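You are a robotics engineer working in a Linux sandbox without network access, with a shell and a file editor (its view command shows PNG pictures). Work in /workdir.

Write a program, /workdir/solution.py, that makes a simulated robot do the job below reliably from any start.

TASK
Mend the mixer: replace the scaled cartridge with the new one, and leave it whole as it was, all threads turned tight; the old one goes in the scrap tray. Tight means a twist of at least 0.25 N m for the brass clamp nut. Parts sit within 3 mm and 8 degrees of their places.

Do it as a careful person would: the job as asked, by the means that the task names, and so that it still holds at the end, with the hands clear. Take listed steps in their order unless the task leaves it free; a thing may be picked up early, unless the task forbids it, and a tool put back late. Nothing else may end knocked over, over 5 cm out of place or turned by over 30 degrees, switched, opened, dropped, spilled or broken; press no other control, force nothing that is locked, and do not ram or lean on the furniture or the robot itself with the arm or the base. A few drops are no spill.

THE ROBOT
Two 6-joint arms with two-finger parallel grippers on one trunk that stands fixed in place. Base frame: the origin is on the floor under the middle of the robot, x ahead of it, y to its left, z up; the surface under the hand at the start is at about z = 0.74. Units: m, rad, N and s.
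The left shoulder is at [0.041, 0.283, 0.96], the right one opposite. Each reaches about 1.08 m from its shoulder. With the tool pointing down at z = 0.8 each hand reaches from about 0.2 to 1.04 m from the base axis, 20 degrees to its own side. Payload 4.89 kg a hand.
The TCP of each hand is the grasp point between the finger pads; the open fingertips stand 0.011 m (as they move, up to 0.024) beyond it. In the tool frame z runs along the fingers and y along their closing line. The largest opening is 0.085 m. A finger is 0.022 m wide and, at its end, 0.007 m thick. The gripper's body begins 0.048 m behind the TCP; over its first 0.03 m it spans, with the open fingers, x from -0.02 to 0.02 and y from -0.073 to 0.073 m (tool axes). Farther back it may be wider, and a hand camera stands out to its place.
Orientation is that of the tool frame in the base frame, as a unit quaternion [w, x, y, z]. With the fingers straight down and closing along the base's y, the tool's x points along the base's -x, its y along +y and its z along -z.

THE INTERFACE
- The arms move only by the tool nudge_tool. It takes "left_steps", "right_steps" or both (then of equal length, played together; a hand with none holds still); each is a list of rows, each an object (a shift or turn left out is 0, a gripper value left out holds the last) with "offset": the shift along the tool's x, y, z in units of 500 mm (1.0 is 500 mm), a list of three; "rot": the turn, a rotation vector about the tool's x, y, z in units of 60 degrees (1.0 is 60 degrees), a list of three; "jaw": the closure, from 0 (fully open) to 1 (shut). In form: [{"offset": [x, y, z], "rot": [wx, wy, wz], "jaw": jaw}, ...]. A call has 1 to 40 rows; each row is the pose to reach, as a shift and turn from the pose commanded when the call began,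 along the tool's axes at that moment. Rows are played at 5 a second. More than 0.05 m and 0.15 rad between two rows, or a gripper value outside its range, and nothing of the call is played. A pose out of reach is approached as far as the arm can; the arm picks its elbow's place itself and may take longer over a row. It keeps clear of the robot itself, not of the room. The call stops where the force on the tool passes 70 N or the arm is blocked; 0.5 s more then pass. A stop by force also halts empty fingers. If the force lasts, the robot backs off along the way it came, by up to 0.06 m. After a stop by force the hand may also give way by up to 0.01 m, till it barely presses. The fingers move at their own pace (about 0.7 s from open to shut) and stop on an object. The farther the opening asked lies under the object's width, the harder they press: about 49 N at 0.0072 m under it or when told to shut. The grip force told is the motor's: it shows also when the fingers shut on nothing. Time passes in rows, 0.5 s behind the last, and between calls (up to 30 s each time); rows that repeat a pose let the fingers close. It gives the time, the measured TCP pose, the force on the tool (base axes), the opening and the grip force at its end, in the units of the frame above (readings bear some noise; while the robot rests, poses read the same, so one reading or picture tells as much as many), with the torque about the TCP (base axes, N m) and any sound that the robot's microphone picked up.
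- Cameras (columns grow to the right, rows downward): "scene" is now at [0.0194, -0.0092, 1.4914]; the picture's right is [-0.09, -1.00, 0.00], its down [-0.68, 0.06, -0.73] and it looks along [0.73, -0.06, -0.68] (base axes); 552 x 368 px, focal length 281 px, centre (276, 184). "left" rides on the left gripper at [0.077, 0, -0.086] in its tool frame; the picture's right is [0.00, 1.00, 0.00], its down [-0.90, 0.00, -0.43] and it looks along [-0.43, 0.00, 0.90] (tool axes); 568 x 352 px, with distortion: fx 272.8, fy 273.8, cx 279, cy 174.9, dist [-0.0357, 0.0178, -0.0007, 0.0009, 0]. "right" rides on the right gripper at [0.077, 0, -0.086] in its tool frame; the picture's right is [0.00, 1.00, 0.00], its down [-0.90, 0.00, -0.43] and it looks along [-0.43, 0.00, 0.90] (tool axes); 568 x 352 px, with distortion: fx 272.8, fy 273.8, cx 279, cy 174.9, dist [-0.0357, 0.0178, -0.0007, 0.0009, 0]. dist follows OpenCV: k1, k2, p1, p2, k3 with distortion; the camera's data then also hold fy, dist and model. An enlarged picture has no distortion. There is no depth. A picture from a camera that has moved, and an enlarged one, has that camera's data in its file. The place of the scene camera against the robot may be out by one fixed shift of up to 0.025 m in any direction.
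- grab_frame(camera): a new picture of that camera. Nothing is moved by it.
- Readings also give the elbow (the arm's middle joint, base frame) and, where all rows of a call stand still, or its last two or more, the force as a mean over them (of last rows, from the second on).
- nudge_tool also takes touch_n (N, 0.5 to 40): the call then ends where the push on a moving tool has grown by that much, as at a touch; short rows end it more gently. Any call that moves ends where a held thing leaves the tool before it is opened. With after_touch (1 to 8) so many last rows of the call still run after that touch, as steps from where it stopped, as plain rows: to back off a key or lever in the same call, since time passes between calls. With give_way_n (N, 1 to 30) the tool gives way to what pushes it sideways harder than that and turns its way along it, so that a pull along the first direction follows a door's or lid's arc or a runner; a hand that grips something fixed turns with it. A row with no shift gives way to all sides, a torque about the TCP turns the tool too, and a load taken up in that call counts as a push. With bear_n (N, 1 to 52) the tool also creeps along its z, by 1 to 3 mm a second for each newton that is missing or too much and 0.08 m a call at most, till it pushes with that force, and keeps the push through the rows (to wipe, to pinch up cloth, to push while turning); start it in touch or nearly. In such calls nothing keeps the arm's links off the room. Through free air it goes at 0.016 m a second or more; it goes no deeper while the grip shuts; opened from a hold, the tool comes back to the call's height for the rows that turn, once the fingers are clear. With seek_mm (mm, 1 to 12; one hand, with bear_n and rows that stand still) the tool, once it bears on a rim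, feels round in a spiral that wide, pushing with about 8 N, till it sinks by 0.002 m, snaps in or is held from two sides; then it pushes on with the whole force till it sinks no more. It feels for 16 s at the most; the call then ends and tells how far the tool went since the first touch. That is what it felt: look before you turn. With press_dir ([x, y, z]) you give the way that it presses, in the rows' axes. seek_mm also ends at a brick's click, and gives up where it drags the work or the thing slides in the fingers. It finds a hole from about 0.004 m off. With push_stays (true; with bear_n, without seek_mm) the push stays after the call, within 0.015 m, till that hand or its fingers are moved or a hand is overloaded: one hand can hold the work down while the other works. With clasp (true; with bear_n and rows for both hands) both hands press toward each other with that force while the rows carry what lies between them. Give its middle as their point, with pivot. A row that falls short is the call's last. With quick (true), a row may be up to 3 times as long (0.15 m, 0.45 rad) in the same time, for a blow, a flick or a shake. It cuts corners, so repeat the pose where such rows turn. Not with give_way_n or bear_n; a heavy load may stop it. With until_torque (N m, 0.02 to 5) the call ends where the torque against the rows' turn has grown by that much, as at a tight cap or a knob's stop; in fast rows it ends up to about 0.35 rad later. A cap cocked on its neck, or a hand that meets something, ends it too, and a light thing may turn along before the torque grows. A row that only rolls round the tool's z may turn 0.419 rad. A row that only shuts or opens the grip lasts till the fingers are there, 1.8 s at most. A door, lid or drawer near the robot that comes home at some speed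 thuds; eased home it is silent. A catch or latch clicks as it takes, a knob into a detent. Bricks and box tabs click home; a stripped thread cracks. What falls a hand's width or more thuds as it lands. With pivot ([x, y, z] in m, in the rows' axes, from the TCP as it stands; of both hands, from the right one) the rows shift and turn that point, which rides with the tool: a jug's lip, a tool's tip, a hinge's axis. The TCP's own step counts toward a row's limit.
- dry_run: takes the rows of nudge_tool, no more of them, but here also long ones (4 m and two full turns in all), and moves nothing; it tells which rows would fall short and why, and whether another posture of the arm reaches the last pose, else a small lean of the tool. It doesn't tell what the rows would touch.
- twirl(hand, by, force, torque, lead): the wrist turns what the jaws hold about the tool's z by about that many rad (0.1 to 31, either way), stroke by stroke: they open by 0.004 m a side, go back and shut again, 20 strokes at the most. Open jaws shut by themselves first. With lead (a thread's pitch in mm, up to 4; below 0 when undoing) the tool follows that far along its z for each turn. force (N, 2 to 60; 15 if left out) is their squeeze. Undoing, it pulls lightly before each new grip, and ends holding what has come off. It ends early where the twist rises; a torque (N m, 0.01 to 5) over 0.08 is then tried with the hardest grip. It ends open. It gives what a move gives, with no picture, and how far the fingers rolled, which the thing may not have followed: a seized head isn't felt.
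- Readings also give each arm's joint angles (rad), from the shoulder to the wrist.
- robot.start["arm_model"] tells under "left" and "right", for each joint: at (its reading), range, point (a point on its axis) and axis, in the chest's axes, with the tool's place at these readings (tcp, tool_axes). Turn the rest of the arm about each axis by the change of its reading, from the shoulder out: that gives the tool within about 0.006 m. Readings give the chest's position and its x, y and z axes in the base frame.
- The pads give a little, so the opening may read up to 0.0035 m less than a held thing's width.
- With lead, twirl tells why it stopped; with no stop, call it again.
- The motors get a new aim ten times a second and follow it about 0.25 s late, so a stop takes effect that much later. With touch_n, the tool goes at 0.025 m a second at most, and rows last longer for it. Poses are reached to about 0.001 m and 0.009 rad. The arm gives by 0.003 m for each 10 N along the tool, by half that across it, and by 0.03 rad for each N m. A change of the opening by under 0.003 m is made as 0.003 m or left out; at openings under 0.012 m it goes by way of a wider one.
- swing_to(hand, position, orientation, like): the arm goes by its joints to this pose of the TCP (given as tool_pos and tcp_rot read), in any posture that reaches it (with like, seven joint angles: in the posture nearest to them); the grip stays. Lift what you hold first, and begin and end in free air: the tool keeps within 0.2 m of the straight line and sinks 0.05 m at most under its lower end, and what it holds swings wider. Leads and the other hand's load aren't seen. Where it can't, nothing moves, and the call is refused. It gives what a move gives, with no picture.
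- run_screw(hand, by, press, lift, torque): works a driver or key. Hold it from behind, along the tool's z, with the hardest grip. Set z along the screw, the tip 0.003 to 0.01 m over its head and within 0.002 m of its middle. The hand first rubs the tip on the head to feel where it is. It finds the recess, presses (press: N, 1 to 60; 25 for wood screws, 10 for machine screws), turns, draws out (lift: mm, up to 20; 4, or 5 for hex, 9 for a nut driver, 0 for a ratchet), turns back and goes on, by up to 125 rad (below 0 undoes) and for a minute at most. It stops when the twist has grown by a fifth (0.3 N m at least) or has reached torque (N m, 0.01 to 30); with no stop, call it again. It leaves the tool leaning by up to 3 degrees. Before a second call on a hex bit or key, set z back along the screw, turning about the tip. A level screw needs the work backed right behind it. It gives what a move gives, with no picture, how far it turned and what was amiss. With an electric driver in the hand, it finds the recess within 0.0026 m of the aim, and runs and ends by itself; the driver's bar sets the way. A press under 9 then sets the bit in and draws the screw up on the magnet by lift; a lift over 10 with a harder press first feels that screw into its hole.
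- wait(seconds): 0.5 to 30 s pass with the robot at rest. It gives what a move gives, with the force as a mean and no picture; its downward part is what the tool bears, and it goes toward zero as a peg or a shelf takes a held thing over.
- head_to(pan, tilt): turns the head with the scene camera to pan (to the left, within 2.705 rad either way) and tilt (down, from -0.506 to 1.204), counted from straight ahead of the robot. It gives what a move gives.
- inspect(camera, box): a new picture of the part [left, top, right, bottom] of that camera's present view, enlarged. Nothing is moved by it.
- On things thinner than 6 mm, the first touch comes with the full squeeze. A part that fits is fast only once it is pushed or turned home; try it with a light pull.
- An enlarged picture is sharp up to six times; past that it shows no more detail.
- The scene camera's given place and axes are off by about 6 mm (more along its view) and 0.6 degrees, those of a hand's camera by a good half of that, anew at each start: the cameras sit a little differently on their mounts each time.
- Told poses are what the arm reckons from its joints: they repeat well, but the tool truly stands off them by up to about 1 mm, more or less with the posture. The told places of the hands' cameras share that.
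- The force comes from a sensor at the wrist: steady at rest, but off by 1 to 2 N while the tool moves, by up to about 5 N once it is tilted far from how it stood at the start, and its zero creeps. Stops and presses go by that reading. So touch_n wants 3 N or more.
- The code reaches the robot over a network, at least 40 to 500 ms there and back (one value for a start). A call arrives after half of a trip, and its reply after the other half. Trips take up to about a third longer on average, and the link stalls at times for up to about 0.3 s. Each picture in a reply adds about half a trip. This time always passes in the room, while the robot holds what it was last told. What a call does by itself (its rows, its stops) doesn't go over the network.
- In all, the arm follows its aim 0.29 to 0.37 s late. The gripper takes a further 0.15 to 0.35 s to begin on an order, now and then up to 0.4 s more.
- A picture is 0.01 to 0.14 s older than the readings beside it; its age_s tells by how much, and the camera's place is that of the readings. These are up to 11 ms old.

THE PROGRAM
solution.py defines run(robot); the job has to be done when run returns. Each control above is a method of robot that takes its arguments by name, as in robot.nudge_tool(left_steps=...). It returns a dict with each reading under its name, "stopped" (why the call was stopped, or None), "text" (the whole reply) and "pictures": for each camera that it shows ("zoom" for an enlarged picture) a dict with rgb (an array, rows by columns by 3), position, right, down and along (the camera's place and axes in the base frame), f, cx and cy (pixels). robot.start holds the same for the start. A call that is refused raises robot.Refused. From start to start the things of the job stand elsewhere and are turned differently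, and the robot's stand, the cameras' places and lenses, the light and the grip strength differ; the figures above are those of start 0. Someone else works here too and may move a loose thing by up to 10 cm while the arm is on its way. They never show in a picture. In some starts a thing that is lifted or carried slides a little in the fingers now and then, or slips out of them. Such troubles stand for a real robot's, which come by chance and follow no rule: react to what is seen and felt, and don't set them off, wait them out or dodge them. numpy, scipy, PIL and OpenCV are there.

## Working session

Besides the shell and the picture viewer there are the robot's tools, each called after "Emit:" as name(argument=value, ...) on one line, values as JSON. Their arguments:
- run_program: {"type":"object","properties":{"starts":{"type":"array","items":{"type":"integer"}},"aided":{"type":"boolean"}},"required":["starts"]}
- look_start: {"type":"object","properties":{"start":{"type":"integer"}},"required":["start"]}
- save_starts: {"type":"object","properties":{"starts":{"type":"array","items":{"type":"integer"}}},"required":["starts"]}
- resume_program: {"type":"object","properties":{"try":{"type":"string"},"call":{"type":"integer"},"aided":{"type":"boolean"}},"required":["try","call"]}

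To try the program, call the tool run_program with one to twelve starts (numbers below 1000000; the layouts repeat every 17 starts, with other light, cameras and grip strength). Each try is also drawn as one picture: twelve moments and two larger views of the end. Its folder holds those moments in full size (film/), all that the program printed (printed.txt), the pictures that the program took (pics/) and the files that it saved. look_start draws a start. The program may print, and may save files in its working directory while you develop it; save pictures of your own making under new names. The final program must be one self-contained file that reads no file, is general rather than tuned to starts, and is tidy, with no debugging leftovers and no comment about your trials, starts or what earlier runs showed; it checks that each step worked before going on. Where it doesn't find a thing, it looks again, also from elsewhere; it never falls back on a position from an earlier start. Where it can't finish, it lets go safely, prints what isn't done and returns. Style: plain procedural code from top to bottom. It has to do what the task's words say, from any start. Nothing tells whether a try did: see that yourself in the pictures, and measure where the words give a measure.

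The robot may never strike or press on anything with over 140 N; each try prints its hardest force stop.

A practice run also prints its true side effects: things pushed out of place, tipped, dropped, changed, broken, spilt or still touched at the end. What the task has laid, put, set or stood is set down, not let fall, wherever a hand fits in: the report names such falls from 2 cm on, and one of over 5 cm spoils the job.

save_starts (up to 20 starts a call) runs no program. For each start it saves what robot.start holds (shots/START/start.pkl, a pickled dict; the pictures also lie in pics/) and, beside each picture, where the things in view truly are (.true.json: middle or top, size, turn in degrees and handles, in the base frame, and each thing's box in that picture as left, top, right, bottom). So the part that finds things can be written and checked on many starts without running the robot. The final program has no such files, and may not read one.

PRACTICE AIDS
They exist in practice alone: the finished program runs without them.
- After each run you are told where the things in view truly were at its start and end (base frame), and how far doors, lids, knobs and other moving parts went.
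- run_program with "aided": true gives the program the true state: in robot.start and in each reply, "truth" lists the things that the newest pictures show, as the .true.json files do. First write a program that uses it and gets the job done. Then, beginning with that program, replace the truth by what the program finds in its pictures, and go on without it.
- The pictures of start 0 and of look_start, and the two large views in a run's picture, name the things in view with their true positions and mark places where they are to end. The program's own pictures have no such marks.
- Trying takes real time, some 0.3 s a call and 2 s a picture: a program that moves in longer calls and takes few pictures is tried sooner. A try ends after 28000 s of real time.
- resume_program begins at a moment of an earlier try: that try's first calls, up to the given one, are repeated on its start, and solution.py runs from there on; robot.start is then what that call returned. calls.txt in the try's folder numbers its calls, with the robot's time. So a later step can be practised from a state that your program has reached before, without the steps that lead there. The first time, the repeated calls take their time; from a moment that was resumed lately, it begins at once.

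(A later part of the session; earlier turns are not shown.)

```bash
cd /workdir && ls dev runs | head -80 && wc -l dev/p*.py && cat dev/mk.sh && cat dev/p0_head.py dev/p1_geom.py
```

```text
dev:
brief.sh
cal0.py
calx.pkl
cfg.py
data.py
dbg.py
e1.py
e10.py
e2.py
e3.py
e4.py
e5.py
e6.py
e7.py
e8.py
e9.py
ed.py
ev.py
ev2.py
inj.py
lib0.py
mk.sh
mont.py
p0_head.py
p1_geom.py
p2_vis.py
p3_plan.py
p4_motion.py
p5_find.py
p6_job.py
sum.sh
t1.py
t_acc.py
t_cal.py
t_dots.py
t_hand.py
t_on.py
t_plan.py
t_sc.py
t_sc2.py
tune.py

runs:
002_start0
003_start0
004_start0
005_start0
006_start0
007_start0
008_start0
009_start0
010_start0
011_start0
012_start0
013_start0
014_start1
014_start7
015_start1
015_start7
016_start10
016_start11
016_start12
016_start3
016_start4
016_start5
016_start8
016_start9
017_start1
017_start13
018_start1
019_start10
019_start12
019_start14
019_start15
019_start16
019_start2
019_start3
019_start4
019_start5
   59 dev/p0_head.py
  101 dev/p1_geom.py
  136 dev/p2_vis.py
  111 dev/p3_plan.py
  153 dev/p4_motion.py
  280 dev/p5_find.py
  443 dev/p6_job.py
 1283 total
#!/bin/bash
cd /workdir/dev; cat p0_head.py p1_geom.py p2_vis.py p3_plan.py p4_motion.py p5_find.py p6_job.py "$@" > /workdir/solution.py; python -m py_compile /workdir/solution.py && wc -l /workdir/solution.py
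"""Replace the scaled cartridge of a mixer tap.

The right hand strips the mixer (lever, dome, nut) and builds it up again; the left hand
carries the old cartridge to the scrap tray.  Things are found by fitting their outlines
to the pictures of the hand cameras.  Poses are 4 x 4 matrices in the base frame.  A part's
frame has its origin in the middle of its underside, z up its axis, and its key or handle
toward -x.
"""
import itertools
import re

import cv2
import numpy as np
from scipy.optimize import least_squares
from scipy.spatial.transform import Rotation

TABLE = 0.74
UP = np.array([0.0, 0.0, 1.0])
SHOULDER = {"left": np.array([0.06, 0.42, 0.96]), "right": np.array([0.06, -0.42, 0.96])}
LEVER, DOME, NUT, NEW, OLD = "lever", "dome cover", "clamp nut", "new cartridge", "old cartridge"

# Shapes in mm: a turned profile (radius, height) and bars (x0, x1, half width, z0, z1, rise at x0).
CARTRIDGE = ([(0, 0), (17.1, 0), (17.1, 35), (11, 35), (11, 42), (0, 42)],
             [(-4.4, 4.4, 4.4, 42, 65.5, 0), (-20.8, -17, 3.5, 3.5, 14.8, 0)])
SHAPES = {
    LEVER: ([(0, 0), (23, 0), (23, 22.9), (17.7, 28.3), (0, 28.3)], [(-88, -20, 8, 17, 25.3, 10.3)]),
    DOME: ([(26.6, 0), (28.6, 0), (28.6, 35.8), (24.7, 42), (13.4, 42), (13.4, 39.3), (26.6, 35)], []),
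    NUT: ([(22.2, 0), (24.4, 0), (24.4, 32), (12.3, 32), (12.3, 28), (22.2, 28)], []),
    NEW: CARTRIDGE,
    OLD: CARTRIDGE,
}
DOTS = np.array([[0, 0.006, 0.0282], [0, -0.006, 0.0282]])

# Width between the fingers, height of the grip over the underside, and height of the underside on the mixer.
WIDTH = {LEVER: 0.046, DOME: 0.058, NUT: 0.051, NEW: 0.035, OLD: 0.035}
GRIP = {LEVER: 0.0235, DOME: 0.027, NUT: 0.024, NEW: 0.044, OLD: 0.045}
SEAT = {LEVER: 0.123, DOME: 0.080, NUT: 0.085, NEW: 0.078, OLD: 0.078}
# Height at which a part's underside begins to meet the mixer, and how far above its seat it may stop when it goes on well.
ENTRY = {LEVER: 0.144, DOME: 0.118, NUT: 0.114, NEW: 0.094}
PLAY = {LEVER: 0.008, DOME: 0.008, NUT: 0.013, NEW: 0.0145}
# Shifts and turns with which a part is offered to its seat, one after the other.
DITHER = [(0, 0, 0), (0, 0, 0), (0.001, 0, 0.04), (-0.001, 0, -0.04), (0, 0.001, -0.04), (0, -0.001, 0.04)]
HOVER = 0.182       # height of the hand over the mixer's foot where a held part clears the stem
PITCH = 0.002       # of the nut's thread
STROKE = 4.2        # turn of the wrist for each grip on the nut
TIGHT = 0.5         # twist for the nut, N m
OPEN = 0.085
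SEEN = 0.36         # least score of an outline that counts as seen

world = {}


class Setback(Exception):
    """A step went wrong in a way that another attempt may mend."""


class GiveUp(Exception):
    """The job can't be finished."""


# ---------------------------------------------------------------- geometry

def wrap(angle):
    return (angle + np.pi) % (2 * np.pi) - np.pi


def direction(yaw):
    return np.array([np.cos(yaw), np.sin(yaw), 0.0])


def frame(position, yaw=0.0, pitch=0.0, spin=0.0):
    pose = np.eye(4)
    pose[:3, :3] = Rotation.from_euler("ZYZ", [yaw, pitch, spin]).as_matrix()
    pose[:3, 3] = position
    return pose


def carry_over(pose, points):
    return np.asarray(points) @ pose[:3, :3].T + pose[:3, 3]


def shifted(pose, offset):
    return frame(offset) @ pose


def twisted(pose, point, twist):
    """The pose shifted by twist[:3] and turned by the rotation vector twist[3:] about a point."""
    motion = np.eye(4)
    motion[:3, :3] = Rotation.from_rotvec(twist[3:]).as_matrix()
    motion[:3, 3] = point - motion[:3, :3] @ point + twist[:3]
    return motion @ pose


def yaw_of(pose):
    return np.arctan2(-pose[0, 1], pose[1, 1])


def lean_of(pose):
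    return np.arccos(np.clip(pose[2, 2], -1, 1))


def apart(a, b):
    return np.hypot(a[0] - b[0], a[1] - b[1])


# ---------------------------------------------------------------- part models

def build_model(profile, bars):
    """Edge points with tangents, straight walls and a solid cross-section of a part."""
    profile, bars = np.array(profile) / 1000, np.array(bars).reshape(-1, 6) / 1000
    points, tangents = [], []
    for radius, z in profile[profile[:, 0] > 0]:
        a = np.linspace(0, 2 * np.pi, int(radius * 2500), endpoint=False)
        points.append(np.c_[radius * np.cos(a), radius * np.sin(a), z + 0 * a])
        tangents.append(np.c_[-np.sin(a), np.cos(a), 0 * a])
    for x0, x1, half, z0, z1, rise in bars:
        corners = np.array([[x, y, z + rise * (x == x0)] for x in (x0, x1) for y in (-half, half) for z in (z0, z1)])
        for i, j in [(i, i | bit) for i in range(8) for bit in (1, 2, 4) if not i & bit]:
            edge = corners[j] - corners[i]
            count = max(2, int(np.linalg.norm(edge) ** 0.5 * 55))
            points.append(corners[i] + np.outer((np.arange(count) + 0.5) / count, edge))
            tangents.append(np.tile(edge / np.linalg.norm(edge), (count, 1)))
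    section = np.zeros((500, 500), np.uint8)
    both_sides = np.r_[profile, profile * [-1, 1]].reshape(2, -1, 2)
    for side in both_sides:
        cv2.fillPoly(section, [np.round(side * 5000 + [250, 20]).astype(np.int32)], 1)
    radius = profile[:, 0].max()
    wall = profile[profile[:, 0] == radius, 1]
    return dict(points=np.vstack(points), tangents=np.vstack(tangents), bars=bars, radius=radius,
                wall=np.arange(wall.min() + 0.001, wall.max(), 0.0025), height=profile[:, 1].max(),
                section=cv2.erode(section, np.ones((5, 5), np.uint8)) > 0)


MODELS = {name: build_model(*shape) for name, shape in SHAPES.items()}


def middle(name, pose):
    return carry_over(pose, UP * MODELS[name]["wall"].mean())


def outline(name, pose, eye):
    """The edge points of a part that are seen from the eye, and their tangents."""
    model = MODELS[name]
    eye = carry_over(np.linalg.inv(pose), eye)
    points, tangents = model["points"], model["tangents"]
    if np.hypot(*eye[:2]) > model["radius"]:
        spread = np.arccos(model["radius"] / np.hypot(*eye[:2]))
        for angle in np.arctan2(eye[1], eye[0]) + np.array([spread, -spread]):
            points = np.r_[points, direction(angle) * model["radius"] + np.outer(model["wall"], UP)]
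            tangents = np.r_[tangents, np.tile(UP, (len(model["wall"]), 1))]
    rays = (eye - points) / np.linalg.norm(eye - points, axis=1, keepdims=True)
    x, y, z = (points[:, None] + rays[:, None] * np.geomspace(0.001, 0.07, 36)[:, None]).T
    hidden = model["section"][np.clip(z * 5000 + 20.5, 0, 499).astype(int),
                              np.clip(np.hypot(x, y) * 5000 + 250.5, 0, 499).astype(int)]
    for x0, x1, half, z0, z1, rise in model["bars"]:
        level = z - rise * (x1 - x) / (x1 - x0)
        hidden |= np.minimum.reduce([x - x0, x1 - x, half - abs(y), level - z0, z1 - level]) > 0.0002
    seen = ~hidden.any(0)
    return carry_over(pose, points[seen]), tangents[seen] @ pose[:3, :3].T
```

```bash
cd /workdir && cat dev/p2_vis.py dev/p3_plan.py dev/p4_motion.py
```

```text
# ---------------------------------------------------------------- pictures

def project(view, points):
    local = (np.asarray(points) - view["pose"][:3, 3]) @ view["pose"][:3, :3]
    return view["centre"] + view["f"] * local[..., :2] / np.maximum(local[..., 2:], 0.005)


def unproject(view, pixels, z):
    """Where the rays through these pixels meet the level z."""
    flat = (np.asarray(pixels, float) - view["centre"]) / view["f"]
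    rays = np.concatenate([flat, np.ones_like(flat[..., :1])], -1) @ view["pose"][:3, :3].T
    return view["pose"][:3, 3] + rays * (z - view["pose"][2, 3]) / np.minimum(rays[..., 2:], -0.02)


def sample(image, pixels):
    """Bilinear samples of an image; zero outside it."""
    grid = np.asarray(pixels, np.float32).reshape(len(pixels), -1, 2)
    return cv2.remap(image, grid, None, cv2.INTER_LINEAR).reshape(np.shape(pixels)[:-1] + image.shape[2:])


def camera_of(picture, correction):
    pose = np.eye(4)
    pose[:3, :3] = Rotation.from_matrix(np.c_[picture["right"], picture["down"], picture["along"]]).as_matrix()
    pose[:3, 3] = picture["position"]
    return dict(pose=pose @ twisted(np.eye(4), np.zeros(3), correction), f=picture["f"],
                centre=np.array([picture["cx"], picture["cy"]]))


def make_view(picture, grey, correction, tool, gap):
    """A picture with its camera, colours against the table's grey, edges, and what the fingers leave free."""
    view = camera_of(picture, correction)
    colour = np.log(cv2.GaussianBlur(picture["rgb"] * np.float32(1) / np.float32(grey), (0, 0), 1.0) + 0.1)
    view["red"], view["blue"] = colour[..., 0] - colour[..., 1], colour[..., 2] - colour[..., 0]
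    view["light"] = colour.mean(2)
    gx, gy = cv2.Sobel(colour, -1, 1, 0, scale=0.125), cv2.Sobel(colour, -1, 0, 1, scale=0.125)
    power = (gx ** 2 + gy ** 2).sum(2)
    view["edges"] = np.dstack([(gx ** 2 - gy ** 2).sum(2), (2 * gx * gy).sum(2)])
    view["floor"] = 10 * np.percentile(power, 30) + 1e-4
    view["ridges"] = view["edges"] / (power + view["floor"])[..., None]
    view["free"] = np.ones(power.shape, np.float32)
    for side in (-1, 1):
        for half, outer, near, far in ((0.012, 0.009, -0.03, 0.023), (0.02, 0.04, -0.085, -0.017)):
            box = [[x, side * (gap / 2 + y), z] for x in (-half, half) for y in (-0.0005, outer) for z in (near, far)]
            cv2.fillConvexPoly(view["free"], cv2.convexHull(project(view, carry_over(tool, box)).astype(np.int32)), 0)
    return view


def image_outline(view, name, pose):
    """The part's outline in the picture: its points, pixels, normals, and the share not hidden or cut off."""
    points, tangents = outline(name, pose, view["pose"][:3, 3])
    cell = 0.002 * view["f"] / np.linalg.norm(pose[:3, 3] - view["pose"][:3, 3])
    spaced = np.unique(np.round(project(view, points) / cell) @ [1, 4096], return_index=True)[1]
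    points, tangents = points[spaced], tangents[spaced]
    pixels = project(view, points)
    along = project(view, points + tangents * 1e-4) - pixels
    normals = along[:, ::-1] * [1, -1] / (np.linalg.norm(along, axis=1, keepdims=True) + 1e-9)
    free = sample(view["free"], pixels) > 0.99
    return points[free], pixels[free], normals[free], free.mean()


def agreement(edges, pixels, normals):
    """How strongly edges run across the normals at these pixels (points by places by 2)."""
    doubled = np.c_[normals[:, 0] ** 2 - normals[:, 1] ** 2, 2 * normals[:, 0] * normals[:, 1]]
    return np.einsum("ijk,ik->ij", sample(edges, pixels), doubled)


def slide(view, name, pose, reach):
    """Slide the outline over the picture; gives the best score and the pose shifted level to that place."""
    _, pixels, normals, share = image_outline(view, name, pose)
    if share < 0.3:
        return -1.0, pose
    centre = middle(name, pose)
    span = reach * view["f"] / np.linalg.norm(centre - view["pose"][:3, 3])
    steps = np.linspace(-span, span, 2 * int(min(span / 2, 14)) + 3)
    shifts = np.dstack(np.meshgrid(steps, steps)).reshape(-1, 2)
    scores = agreement(view["ridges"], pixels[::2, None] + shifts, normals[::2]).mean(0)
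    place = unproject(view, project(view, centre) + shifts[scores.argmax()], centre[2])
    return scores.max(), shifted(pose, place - centre)


def refine(view, name, pose, freedom, axes):
    """Draw the outline onto the nearest edges; freedom is how far it may shift and turn along the axes."""
    start, pivot, twist = pose, middle(name, pose), np.zeros(6)
    basis = np.kron(np.eye(2), axes) * freedom
    for reach in (8, 6, 5, 4, 3, 3, 2, 2):
        points, pixels, normals, share = image_outline(view, name, pose)
        if share < 0.3:
            return -1.0, pose
        steps = np.arange(-reach - 1, reach + 1.1, 0.5)
        power = agreement(view["edges"], pixels[:, None] + normals[:, None] * steps[:, None], normals)
        strength = np.sqrt(np.maximum(power, 0) / view["floor"])
        peaks = (strength[:, 2:-2] >= np.maximum(strength[:, :-4], strength[:, 4:])) * strength[:, 2:-2]
        best = (np.sqrt(peaks) * np.exp(-0.7 * (steps[2:-2] / reach) ** 2)).argmax(1)
        rows = np.arange(len(best))
        before, top, after = (strength[rows, best + k] for k in (0, 2, 4))
        miss = steps[best + 2] + np.clip((after - before) / (4 * top - 2 * before - 2 * after + 1e-6), -1, 1)
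        trust = peaks[rows, best] ** 2 / (peaks[rows, best] ** 2 + 2)
        motions = [basis[:3, k] + np.cross(basis[3:, k], points - pivot) for k in range(6)]
        slopes = np.array([((project(view, points + m * 1e-3) - pixels) * normals).sum(1) for m in motions]).T * 1e3
        step = np.zeros(6)
        for scale in (reach, reach / 2, reach / 3):
            weight = 0.3 * trust / (1 + ((miss - slopes @ step) / scale) ** 2) ** 2
            step = np.linalg.solve(slopes.T * weight @ slopes + np.eye(6), slopes.T @ (weight * miss) - twist)
        twist += step
        pose = twisted(start, pivot, basis @ twist)
    return np.mean(trust * np.exp(-0.5 * (miss / 1.2) ** 2)) * min(share / 0.6, 1), pose


def fit(view, name, guesses, reach, freedom, axes=np.eye(3), tries=3):
    """The best score and pose of a part, starting from several guesses."""
    ranked = sorted((slide(view, name, guess, reach) for guess in guesses), key=lambda found: -found[0])
    return max((refine(view, name, pose, freedom, axes) for _, pose in ranked[:tries]), key=lambda found: found[0])


def blobs(mask, least):
    """The patches of a mask that have at least this many pixels, each as an array of its pixels."""
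    count, labels, stats, _ = cv2.connectedComponentsWithStats(mask.astype(np.uint8))
    return [np.argwhere(labels == k)[:, ::-1] for k in range(1, count) if stats[k, 4] >= least]


def find_dots(view, z):
    """Pixels of each red and blue pair that has the size of the lever's two dots, if it lies at height z."""
    spots = []
    for channel in (view["red"], view["blue"]):
        spots.append([])
        for blob in blobs(channel > 0.3, 5):
            strength = channel[blob[:, 1], blob[:, 0]]
            weight = np.clip(strength / strength.max() * 4 - 1.5, 0, 1)
            place = weight @ blob / weight.sum()
            corner, *sides = unproject(view, place + [[0, 0], [1, 0], [0, 1]], z)
            area = weight.sum() * np.linalg.norm(np.cross(*(sides - corner)))
            if 8e-6 < area < 6e-5:
                spots[-1].append((place, corner))
    return [np.array([red, blue]) for red, p in spots[0] for blue, q in spots[1] if 0.0085 < apart(p, q) < 0.016]


# ---------------------------------------------------------------- reach and room

def hand_frame(position, yaw, tilt=0.0):
    """Fingers down and the camera behind them as seen along yaw; tilt swings the fingertips forward."""
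    return frame(position, yaw, np.pi - tilt)


def tilt_of(tool):
    return np.arctan2(tool[:3, 2] @ direction(yaw_of(tool)), -tool[2, 2])


def backed(tool, distance):
    return shifted(tool, -distance * tool[:3, 2])


def heading(hand, tool):
    """The direction of the arm's plane; the wrist rolls almost half a turn either way from it."""
    x, y, _ = backed(tool, 0.242)[:3, 3] - SHOULDER[hand]
    return np.arctan2(y, x) + np.sign(SHOULDER[hand][1]) * np.arcsin(min(0.1333 / np.hypot(x, y), 1))


def wrist_points(hand, tool):
    """The crossings of the three wrist joints, from the tool toward the forearm."""
    across = direction(heading(hand, tool) + np.pi / 2)
    link = np.cross(tool[:3, 2], across)
    outer = backed(tool, 0.242)[:3, 3]
    inner = outer - 0.0997 * link / np.linalg.norm(link)
    return np.array([outer, inner, inner + np.sign(SHOULDER[hand][1]) * 0.1333 * across])


def reaches(hand, tool, spare=0.0005):
    outer, inner, forearm = wrist_points(hand, tool)
    rolled = np.arccos(np.clip(tool[:3, 0] @ (inner - outer) / 0.0997, -1, 1))
    return rolled < 3.0 and 0.25 < apart(forearm, SHOULDER[hand]) and \
        np.linalg.norm(forearm - SHOULDER[hand]) < 0.8169 - spare


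def hand_spheres(gap):
    """The gripper and its camera as spheres (x, y, z, radius) in the tool frame."""
    tip = np.interp(gap, [0.03, 0.06, OPEN], [0.023, 0.02, 0.012]) - 0.004
    spheres = [(0, 0, -0.07, 0.024), (0, 0, -0.115, 0.042), (0, 0, -0.17, 0.045)]
    for side in (-1, 1):
        spheres += [(x, side * (gap / 2 + 0.004), z, 0.004) for x in (-0.007, 0, 0.007) for z in (tip, 0.004, -0.01)]
        spheres += [(0, side * (gap / 2 + 0.012), -0.03, 0.013), (0, side * (gap / 4 + 0.033), -0.06, 0.02),
                    (0.077, side * 0.015, -0.1, 0.022)]
    return np.array(spheres)


def part_blocks(name, pose):
    """A part as blocks: (pose of the middle, half sizes, whether it is round)."""
    model = MODELS[name]
    blocks = [(pose @ frame(UP * model["height"] / 2), [WIDTH[name] / 2, 0, model["height"] / 2], True)]
    for x0, x1, half, z0, z1, rise in model["bars"]:
        slope = np.arctan2(rise, x1 - x0)
        blocks.append((pose @ frame([(x0 + x1) / 2, 0, (z0 + z1 + rise) / 2], 0, slope),
                       [(x1 - x0) / 2, half, (z1 - z0) / 2], False))
    return blocks


def other_parts(name):
    return [block for other, pose in world["places"].items() if other != name for block in part_blocks(other, pose)]


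def distances(points, blocks):
    """Distance of each point from the nearest block."""
    nearest = np.full(len(points), 1.0)
    for pose, half, is_round in blocks:
        local = abs((points - pose[:3, 3]) @ pose[:3, :3])
        over = np.c_[np.hypot(local[:, 0], local[:, 1]) - half[0], local[:, 2] - half[2]] if is_round else local - half
        nearest = np.minimum(nearest, np.linalg.norm(np.maximum(over, 0), axis=1) + np.minimum(over.max(1), 0))
    return nearest


def clearance(hand, tools, gap, load=None):
    """How far the hand stays from the things on the table, and above the table, along these poses."""
    spheres = hand_spheres(gap)
    if load is not None:
        name, grasp = load
        spheres = np.r_[spheres, np.pad(carry_over(grasp, MODELS[name]["points"][::4]), [(0, 0), (0, 1)])]
    points = np.vstack([np.r_[carry_over(tool, spheres[:, :3]), wrist_points(hand, tool)] for tool in tools])
    radii = np.tile(np.r_[spheres[:, 3], 0.065, 0.065, 0.065], len(tools))
    return (distances(points, [*world["fixtures"].values(), *other_parts(None)]) - radii).min(), (points[:, 2] - radii).min() - TABLE


def line(hand, start, goal, step):
    """Tool poses along a straight line; the wrist goes round the way that its range allows."""
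    yaws = [heading(hand, tool) + wrap(yaw_of(tool) - heading(hand, tool)) for tool in (start, goal)]
    first, last = np.r_[start[:3, 3], yaws[0], tilt_of(start)], np.r_[goal[:3, 3], yaws[1], tilt_of(goal)]
    change = last - first
    count = int(max(np.linalg.norm(change[:3]) / step, (np.linalg.norm(change[3:]) + 0.02) / 0.12)) + 1
    return [hand_frame(p[:3], p[3], p[4]) for p in np.linspace(first, last, count + 1)[1:]]


def route(hand, start, goal, gap, load):
    """Way points up, across and down that keep clear of everything, or None."""
    ends = clearance(hand, [start, goal], gap, load)[0]
    above = 0.075 if apart(start[:3, 3], goal[:3, 3]) > 0.03 else 0.01
    for margin in (0.02, 0.005):
        for level in np.arange(TABLE + 0.04, TABLE + 0.42, 0.01):
            a, b = (shifted(tool, UP * max(level - tool[2, 3], 0)) for tool in (start, goal))
            across = [a] + line(hand, a, b, 0.015)
            aside, height = clearance(hand, across, gap, load)
            if aside < margin or height < above:
                continue
            upright = line(hand, start, a, 0.015) + line(hand, b, goal, 0.015)
            if all(reaches(hand, tool) for tool in across[1:] + upright[-1:]) and \
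                    clearance(hand, upright, gap, load)[0] > min(ends, 0.005) - 0.002:
                return [a, b, goal]
    return None


# ---------------------------------------------------------------- moving

def tool_pose(hand):
    w, x, y, z = world["reading"][hand + "_tcp_rot"]
    pose = frame(world["reading"][hand + "_tool_pos"])
    pose[:3, :3] = Rotation.from_quat([x, y, z, w]).as_matrix()
    return pose


def opening(hand):
    return world["reading"][hand + "_grip_width"]


def lifting_force(hand):
    """The upward force on the tool, against its reading in free air."""
    return world["reading"][hand + "_contact_force"][2] - world["rest_force"]


def play(hand, steps, gap=None, **options):
    """Play poses given in the tool's present frame; tells whether a touch or a torque ended them."""
    rows = [{"offset": (step[:3, 3] / 0.5).tolist(),
             "rot": (Rotation.from_matrix(step[:3, :3]).as_rotvec() * 3 / np.pi).tolist()} for step in steps]
    if gap is not None:
        for row in rows:
            row["jaw"] = float(np.clip(1 - gap / OPEN, 0, 1))
    try:
        reply = world["reading"] = world["robot"].nudge_tool(**{hand + "_steps": rows}, **options)
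    except world["robot"].Refused as refusal:
        raise Setback(f"a move was refused: {refusal}")
    for text in reply["text"].splitlines():
        if text.startswith("heard"):
            world["sounds"] += re.findall("snap|pop", text)
    stopped = reply["stopped"] or ""
    if world["load"] and ("left the tool" in stopped or opening(hand) < WIDTH[world["load"][0]] - 0.008):
        name, grasp = world["load"]
        world["load"], world["lost_at"][name] = None, (tool_pose(hand) @ grasp)[:3, 3]
        raise Setback(f"the {name} slipped out of the fingers")
    if stopped and not options:
        raise Setback(stopped)
    return bool(stopped)


def move(hand, goal, step=0.03, gap=None, **options):
    """Go straight to a pose; tells whether a touch ended the move."""
    while True:
        start = tool_pose(hand)
        poses = line(hand, start, goal, step)
        turning = abs(wrap(yaw_of(poses[0]) - yaw_of(start))) * len(poses) > 2.2
        batch = poses[:min(len(poses) // 2 + 1, 20) if turning else 40]
        touched = play(hand, [np.linalg.inv(start) @ pose for pose in batch], gap, **options)
        if touched or len(batch) == len(poses):
            return touched


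def settle(hand, goal):
    """Take out what is left of the error after a long move."""
    for _ in range(2):
        error = np.linalg.inv(tool_pose(hand)) @ goal
        if np.linalg.norm(error[:3, 3]) > 0.0005 or Rotation.from_matrix(error[:3, :3]).magnitude() > 0.008:
            play(hand, [twisted(np.eye(4), np.zeros(3), 0.6 * np.r_[
                error[:3, 3], Rotation.from_matrix(error[:3, :3]).as_rotvec()])] * 2)


def travel(hand, goal, gap=None):
    """Go to a pose in free air by a way that is clear."""
    if world["busy"] != hand:
        rest(world["busy"])
        world["busy"] = hand
    points = route(hand, tool_pose(hand), goal, max(opening(hand), gap or 0), world["load"])
    if points is None:
        raise Setback(f"there is no clear way for the {hand} hand")
    for point in points:
        if not np.allclose(point, tool_pose(hand), atol=0.002):
            move(hand, point, 0.022 if world["load"] else 0.04, gap)
    if np.linalg.norm(tool_pose(hand)[:3, 3] - goal[:3, 3]) > 0.006:
        raise Setback(f"the {hand} hand didn't get to its place")


def rest(hand):
    travel(hand, hand_frame([0.5, SHOULDER[hand][1], TABLE + 0.3], 0), OPEN)


def nudge(hand, rise):
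    """A small step up or down from the commanded pose, with time for the force to settle."""
    play(hand, [frame(tool_pose(hand)[2, :3] * rise)] * 3)


def close_on(hand, name, pose):
    """Grip a part that has this pose, and check its width."""
    play(hand, [np.eye(4)], 0.0)
    if abs(opening(hand) - WIDTH[name]) > 0.0045:
        play(hand, [np.eye(4)], WIDTH[name] + 0.02)
        raise Setback(f"the fingers missed the {name}")
    grasp = np.linalg.inv(tool_pose(hand)) @ pose
    world["load"] = name, shifted(grasp, [0, -middle(name, grasp)[1], 0])
    world["grip_tilt"] = tilt_of(tool_pose(hand))
    world["places"].pop(name, None)


def let_go(hand, wider=0.02):
    name, grasp = world["load"]
    world["load"], world["places"][name] = None, tool_pose(hand) @ grasp
    play(hand, [np.eye(4)], WIDTH[name] + wider)


def held_pose(hand):
    return tool_pose(hand) @ world["load"][1]


def tool_for(pose, grasp):
    """The tool pose that puts a held part at this pose."""
    tool = pose @ np.linalg.inv(grasp)
    tool = hand_frame(tool[:3, 3], yaw_of(tool), tilt_of(tool))
    return shifted(tool, pose[:3, 3] - (tool @ grasp)[:3, 3])


def feel_down(hand, depth):
    """Lower the hand until it touches; tells whether it did."""
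    world["rest_force"] = world["reading"][hand + "_contact_force"][2]
    return move(hand, shifted(tool_pose(hand), -UP * depth), 0.0025, touch_n=4)


def push_down(hand, limit):
    """Push in small steps until a snap is heard or the force is reached, then ease off."""
    heard = len(world["sounds"])
    for _ in range(16):
        if lifting_force(hand) > limit or "snap" in world["sounds"][heard:]:
            break
        nudge(hand, -0.003)
    for _ in range(4):
        if lifting_force(hand) > 4:
            nudge(hand, min(lifting_force(hand) * 0.0004, 0.008))


def roll(hand, angle, rate=0.4, **options):
    """Turn the wrist, clockwise from above; a held nut is followed along its thread."""
    lead = PITCH / (2 * np.pi) if world["load"] else 0
    for _ in range(2):
        turns = np.linspace(0, angle / 2, int(abs(angle) / 2 / rate) + 2)[1:]
        if play(hand, [frame(UP * lead * turn, turn) for turn in turns], **options):
            return True
    return False


def hover(hand, yaw=None):
    """The upright hand over the mixer, as high as is needed and the arm reaches."""
    for extra in (0.008, 0.004, 0.002, 0):
        tool = hand_frame(on_mixer(HOVER + extra)[:3, 3], yaw_of(world["mixer"]) if yaw is None else yaw)
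        if reaches(hand, tool, 0.001):
            break
    return tool
```

```bash
cd /workdir && cat dev/p5_find.py
```

```text
# ---------------------------------------------------------------- finding things

def look(hand, point=None, half=0.05):
    """A picture from a hand's camera: the whole view, or enlarged around a point."""
    camera = world["cameras"][hand]
    tool = tool_pose(hand)
    size = camera["size"]
    box = np.r_[0, 0, size]
    if point is not None:
        lens = dict(camera["lens"], pose=tool @ camera["mount"])
        depth = (point - lens["pose"][:3, 3]) @ lens["pose"][:3, 2]
        extent = size * np.clip(half * lens["f"] / max(depth, 0.02) / size[1], 1 / 12, 1 / 2)
        centre = np.clip(project(lens, point), extent, size - extent)
        box = np.r_[centre - extent, centre + extent]
    picture = world["robot"].inspect(camera=hand, box=np.round(box).astype(int).tolist())["pictures"]["zoom"]
    return dict(make_view(picture, camera["grey"], camera["correction"], tool, opening(hand)), picture=picture)


def aim(hand, point, distance, tilt, yaw=None):
    """A tool pose from which the camera sees the point, this far away, clear of the fingers."""
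    if yaw is None:
        yaw = heading(hand, hand_frame(point, 0))
    tool = hand_frame(np.zeros(3), yaw, tilt)
    return shifted(tool, point - carry_over(tool @ world["cameras"][hand]["mount"], np.array([0, -0.08, 1]) * distance))


def on_mixer(height, turn=0.0):
    return world["mixer"] @ frame(UP * height, turn)


def note_mixer(lever):
    """Take the mixer's place from that of its lever."""
    mixer = world["mixer"] = frame(lever[:3, 3] - UP * SEAT[LEVER], yaw_of(lever))
    world["fixtures"].update(plinth=(mixer @ frame(UP * 0.01), [0.047, 0.062, 0.011], False),
                             tabs=(mixer, [0.012, 0.082, 0.006], False),
                             body=(mixer @ frame(UP * 0.04), [0.03, 0, 0.04], True),
                             collar=(mixer @ frame(UP * 0.08), [0.0215, 0, 0.014], True),
                             spout=(mixer @ frame([-0.062, 0, 0.055]), [0.065, 0.016, 0.02], False))
    for name in (LEVER, DOME, NUT, OLD):
        world["places"][name] = on_mixer(SEAT[name])


def lever_from_dots(view, dots):
    red, blue = unproject(view, dots, TABLE + SEAT[LEVER] + DOTS[0, 2])
    return frame((red + blue) / 2 - UP * DOTS[0, 2], np.arctan2(blue[0] - red[0], red[1] - blue[1]))


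def find_mixer(hand):
    """Search the table tile by tile for the lever, by its two dots and its outline."""
    z = TABLE + SEAT[LEVER] + DOTS[0, 2]
    for x, y in ((0.58, -0.1), (0.5, -0.3), (0.45, 0.05), (0.7, -0.2)):
        travel(hand, hand_frame([x, y, TABLE + 0.36], 0, 0.15), OPEN)
        wide = look(hand)
        size = world["cameras"][hand]["size"]
        for tile in sorted(itertools.product((0.5, 0.28, 0.72), (0.42, 0.17, 0.67)), key=lambda t: abs(t[0] - 0.5)):
            view = look(hand, unproject(wide, size * tile, z), 0.065)
            for dots in find_dots(view, z):
                lever = lever_from_dots(view, dots)
                if fit(view, LEVER, [lever], 0.003, np.array([0.003, 0.003, 0.005, 0.02, 0.02, 0.1]))[0] > SEEN:
                    return note_mixer(lever)
    raise GiveUp("the mixer isn't to be seen")


def find_leaflet(view):
    """Note the standing leaflet behind the mixer as an obstacle, from the straight front edge of its white face."""
    white = (view["light"] > 0.2) & (abs(view["red"]) < 0.15) & (view["free"] > 0)
    white = cv2.morphologyEx(white.astype(np.uint8), cv2.MORPH_OPEN, np.ones((3, 3)))
    x, y, _ = carry_over(np.linalg.inv(world["mixer"]), unproject(view, np.argwhere(white)[:, ::-1], TABLE)).T
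    lanes = np.arange(-0.45, 0.45, 0.01)
    front = np.array([np.min(x[(abs(y - lane) < 0.005) & (x > 0.04)], initial=9) for lane in lanes])
    slope, offset = max(itertools.product(np.arange(-0.4, 0.4, 0.01), np.arange(0.04, 0.3, 0.004)),
                        key=lambda edge: np.exp(-((front - edge[0] * lanes - edge[1]) / 0.005) ** 2).sum())
    along = lanes[abs(front - slope * lanes - offset) < 0.007]
    if len(along) >= 12:
        centre = (along.min() + along.max()) / 2
        foot = world["mixer"] @ frame([offset + slope * centre, centre, 0], -np.arctan(slope), 0.38)
        world["fixtures"]["leaflet"] = foot @ frame([0.05, 0, 0.15]), [0.053, max(np.ptp(along) / 2, 0.23), 0.15], False


def find_tray(view):
    """Note the red tray's place, if it is seen whole."""
    for blob in blobs((view["red"] > 0.6) & (view["blue"] < -0.4), 300):
        rim = unproject(view, blob, TABLE + 0.018)[:, :2]
        centre, sides, angle = cv2.minAreaRect(rim.astype(np.float32))
        if np.allclose(sorted(sides), [0.1, 0.132], atol=0.02):
            tray = world["tray"] = frame([*centre, TABLE + 0.004], np.radians(angle))
            for k in range(4):
                wall = tray @ frame(np.zeros(3), k * np.pi / 2) @ frame([sides[k % 2] / 2 - 0.004, 0, 0.007])
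                world["fixtures"][f"tray wall {k}"] = wall, [0.004, sides[1 - k % 2] / 2, 0.011], False
            return True
    return False


def calibrate(hand):
    """Find the lever's exact place and the camera's error on its mount from several views of the dots."""
    sights = []
    for tilt, back, roll in ((0.4, 0.12, 0), (0.5, 0.07, 0), (0, 0.028, -1.5), (0, 0.028, 1.5), (0, 0.028, None),
                             (0, -0.002, None)):
        top = on_mixer(SEAT[LEVER] + DOTS[0, 2])
        yaw = yaw_of(top) if roll is None else heading(hand, hand_frame(top[:3, 3], 0)) + roll
        travel(hand, backed(hand_frame(top[:3, 3], yaw, tilt), back))
        view = look(hand, top[:3, 3], 0.03 + back / 10)
        for dots in find_dots(view, top[2, 3])[:1]:
            sights.append((view["picture"], dots, 0.0005 if tilt else 0.00015))
        if len(sights) < 2:
            if not sights:
                raise Setback("the lever's dots aren't where they were seen")
            note_mixer(lever_from_dots(view, sights[0][1]))
            continue

        def misfit(guess):
            terms = [guess[:3] / 0.004, guess[3:6] / 0.007, [(guess[8] - TABLE - SEAT[LEVER]) / 0.0015]]
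            points = carry_over(frame(guess[6:9], guess[9]), DOTS)
            for picture, dots, tolerance in sights:
                lens = camera_of(picture, guess[:6])
                error = (project(lens, points) - dots) / lens["f"] * np.linalg.norm(lens["pose"][:3, 3] - points[0])
                terms += [error.mean(0) / tolerance, (error[0] - error[1]) / 0.00002]
            return np.concatenate(terms)

        lever = on_mixer(SEAT[LEVER])
        solution = least_squares(misfit, np.r_[np.zeros(6), lever[:3, 3], yaw_of(lever)], x_scale=0.001)
        world["cameras"][hand]["correction"] = solution.x[:6]
        note_mixer(frame(solution.x[6:9], solution.x[9]))
    if len(sights) < 5 or solution.cost > 150:
        raise Setback("the views of the lever don't agree")


def has_its_colour(view, name, pose):
    """Only the new cartridge is blue, and only the nut is brass."""
    model = MODELS[name]
    rim = model["points"][np.hypot(*model["points"][:, :2].T) > model["radius"] - 1e-4]
    body = np.zeros(view["free"].shape, np.uint8)
    hull = cv2.convexHull(project(view, carry_over(pose, rim[np.hypot(*rim[:, :2].T) < model["radius"] + 1e-4])).astype(np.int32))
    tint = view["blue"][(cv2.fillConvexPoly(body, hull, 1) > 0) & (view["free"] > 0)]
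    return len(tint) > 0 and (np.mean(tint > 0.4) > 0.25) == (name == NEW) and (np.mean(tint < -0.8) > 0.3) == (name == NUT)


def resting_poses(name, place, count):
    """The ways in which a part can rest at a place: upright, upside down and on its side, in several directions."""
    model = MODELS[name]
    yaws = np.linspace(0, 2 * np.pi, count, endpoint=False)
    if name == LEVER:
        ways = [(yaw, pitch, spin) for yaw in yaws for pitch, spin in ((0, 0), (np.pi + 0.1, 0), (np.pi / 2, 1.75),
                                                                       (np.pi / 2, -1.75))]
    elif name in (DOME, NUT):
        ways = [(0, 0, 0), (0, np.pi, 0)] + [(yaw, np.pi / 2, 0) for yaw in yaws]
    else:
        ways = [(yaw / 4, 0, 0) for yaw in yaws[::4]] + [(yaw, np.pi / 2, 0.7) for yaw in yaws]
    poses = []
    for way in ways:
        pose = frame(np.zeros(3), *way)
        poses.append(shifted(pose, place - np.r_[middle(name, pose)[:2], carry_over(pose, model["points"])[:, 2].min()]))
    return poses


def ground(point):
    """The point of the table, or of the mixer's plinth, under a point."""
    foot = np.r_[point[:2], TABLE + 0.01]
    return foot + UP * (0.01 if distances(foot[None], [world["fixtures"]["plinth"]])[0] < 0 else -0.01)


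def examine(hand, name, pose, any_way=False):
    """Look closely at where a part should lie; its score and pose there."""
    view = look(hand, middle(name, pose), 0.085 if name == LEVER else 0.055)
    guesses = [pose @ frame(np.zeros(3), spin) for spin in ((0, -0.4, 0.4, 0.8) if name in (NEW, OLD) else (0,))]
    if any_way:
        guesses += resting_poses(name, ground(middle(name, pose)), 24)
    freedom = np.array([0.01, 0.01, 0.003, 0.06, 0.06, 0.3])
    score, pose = fit(view, name, guesses, 0.015, freedom, tries=10 if any_way else 4)
    if lean_of(pose) < 0.12 and abs(pose[2, 3] - TABLE) < 0.006 and hand == "right":
        standing = frame([*pose[:2, 3], TABLE], yaw_of(pose))
        score, pose = fit(view, name, [standing], 0.004, freedom * [1, 1, 0.1, 0.01, 0.01, 1])
    return score * has_its_colour(view, name, pose), pose, view


def key_in_sight(view, pose):
    """Whether the new cartridge's white key stands out from its blue body where this pose has it."""
    tint = sample(view["blue"], project(view, carry_over(pose, [[-0.019, y, 0.0148] for y in (-0.002, 0, 0.002)])))
    return np.median(tint) < 0.25


def hide_known_things(view):
    """Blank out the things whose places are known, so that their edges mislead no search."""
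    blocks = [block for key, block in world["fixtures"].items() if key not in ("plinth", "tabs")]
    for pose, half, is_round in blocks + other_parts(None):
        ring = [direction(angle) * half[0] for angle in np.arange(12) * np.pi / 6] if is_round else \
            [[x, y, 0] for x in (-half[0], half[0]) for y in (-half[1], half[1])]
        corners = carry_over(pose, np.r_[ring + UP * half[2], ring - UP * half[2]])
        cv2.fillConvexPoly(view["free"], cv2.convexHull(project(view, corners).astype(np.int32)), 0)
    view["free"] = cv2.erode(view["free"], np.ones((5, 5)))


def candidates(view, name):
    """The most likely poses of a part in a wide picture."""
    hide_known_things(view)
    if name == NEW:
        hints = view["blue"] > 0.4
    elif name == NUT:
        hints = (view["blue"] < -0.8) & (view["red"] < 0.6)
    else:
        hints = np.linalg.norm(view["ridges"], axis=2) > 0.75
    points = unproject(view, np.argwhere(hints & (view["free"] > 0))[:, ::-1], TABLE + 0.02)
    cells, counts = np.unique(np.round(points[:, :2] / 0.035), axis=0, return_counts=True)
    found = []
    for place in np.c_[cells * 0.035, np.zeros(len(cells))][counts > 12]:
        if apart(place, view["pose"][:3, 3]) < 0.5:
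            score, pose = max((slide(view, name, guess, 0.02) for guess in resting_poses(name, ground(place), 12)),
                              key=lambda match: match[0])
            if score > 0.15 and has_its_colour(view, name, pose):
                found.append((score, pose))
    best = []
    for _, pose in sorted(found, key=lambda match: -match[0]):
        if all(apart(middle(name, pose), middle(name, other)) > 0.03 for other in best):
            best.append(pose)
    return best[:4]


def spot_in_view(hand, name, view):
    """The poses at which a part seems to lie in a wide view, the likeliest first."""
    found = [examine(hand, name, pose, True)[:2] for pose in candidates(view, name)]
    return [pose for score, pose in sorted(found, key=lambda match: -match[0]) if score > SEEN]


def overlook(point, distance, turns):
    """Bring a camera over a point, turned by the first of these angles that works; gives its hand, or None."""
    hands = sorted(SHOULDER, key=lambda hand: apart(SHOULDER[hand], point) - 0.25 * (hand == "right"))
    for turn, hand, tilt in itertools.product(turns, hands, (-0.15, 0, 0.2)):
        tool = aim(hand, point, distance, tilt, heading(hand, hand_frame(point, 0)) + turn)
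        if reaches(hand, tool, 0.01) and clearance(hand, [tool], OPEN)[0] > 0.02:
            travel(hand, tool, OPEN)
            return hand
    return None


def search(name):
    """Look for a part where it was last, then from other sides and all over the table; a second view checks each find."""
    world["places"].pop(name, None)
    last = np.r_[world["lost_at"].get(name, world["mixer"][:3, 3])[:2], TABLE]
    grid = [carry_over(world["mixer"], [x, y, 0]) for x in (-0.25, 0.05) for y in (-0.45, -0.15, 0.15, 0.45)]
    grid.sort(key=lambda point: apart(point, last))
    sights = [(last, turn) for turn in (0, 1.3, -1.3)] + [(point, turn) for turn in (0, 1.3) for point in grid]
    for point, turn in sights:
        hand = overlook(point, 0.34, [turn])
        for pose in spot_in_view(hand, name, look(hand)) if hand else ():
            hand = overlook(middle(name, pose), 0.23, (turn + 1, turn - 1, turn))
            score, seen, _ = examine(hand, name, pose, True) if hand else (0, None, None)
            if score > SEEN and seen[:3, 2] @ pose[:3, 2] > 0.9 and apart(middle(name, seen), middle(name, pose)) < 0.012:
                world["places"][name] = seen
                return
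    raise GiveUp(f"the {name} isn't to be found")


def measure_grasp(hand):
    """See how the part really sits in the fingers."""
    name, grasp = world["load"]
    tool = tool_pose(hand)
    view = look(hand, middle(name, tool @ grasp), 0.05)
    spins = (0, -0.15, 0.15, -0.3, 0.3) if len(MODELS[name]["bars"]) else (0,)
    guesses = [tool @ frame([0, 0, sunk], 0, tilt) @ grasp @ frame(np.zeros(3), spin)
               for sunk in np.arange(5) * 0.007 for tilt in (0, -0.15, 0.15, -0.3, 0.3) for spin in spins]
    score, pose = fit(view, name, guesses, 0.008, np.array([0.003, 0.001, 0.003, 0.01, 0.08, 0.1]), tool[:3, :3], 6)
    marks = carry_over(pose, DOTS)
    for dots in find_dots(view, marks[0, 2])[:1] if name == LEVER else ():
        pose = shifted(pose, least_squares(lambda shift: (project(view, marks + shift) - dots).ravel(), np.zeros(3)).x)
    if score > SEEN:
        world["load"] = name, np.linalg.inv(tool) @ pose
    return score > SEEN


def measure_on_mixer(hand, name):
    """Look at the mixer from the front: a part's pose against its seat, or None if it isn't near that."""
    seat = on_mixer(SEAT[name])
    travel(hand, backed(hand_frame(carry_over(seat, UP * GRIP[name]), yaw_of(seat), 0.45), 0.065), OPEN)
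    view = look(hand, middle(name, seat), 0.045)
    guesses = [shifted(seat, UP * rise) for rise in (0, 0.004, 0.008, 0.013, 0.02)]
    score, pose = fit(view, name, guesses, 0.001, np.array([0.0001, 0.0001, 0.005, 0.01, 0.01, 0.1]), tries=5)
    marked = find_dots(view, pose[2, 3] + DOTS[0, 2]) if name == LEVER else has_its_colour(view, name, pose)
    return np.linalg.inv(seat) @ pose if marked and score > 0.65 * SEEN else None
```

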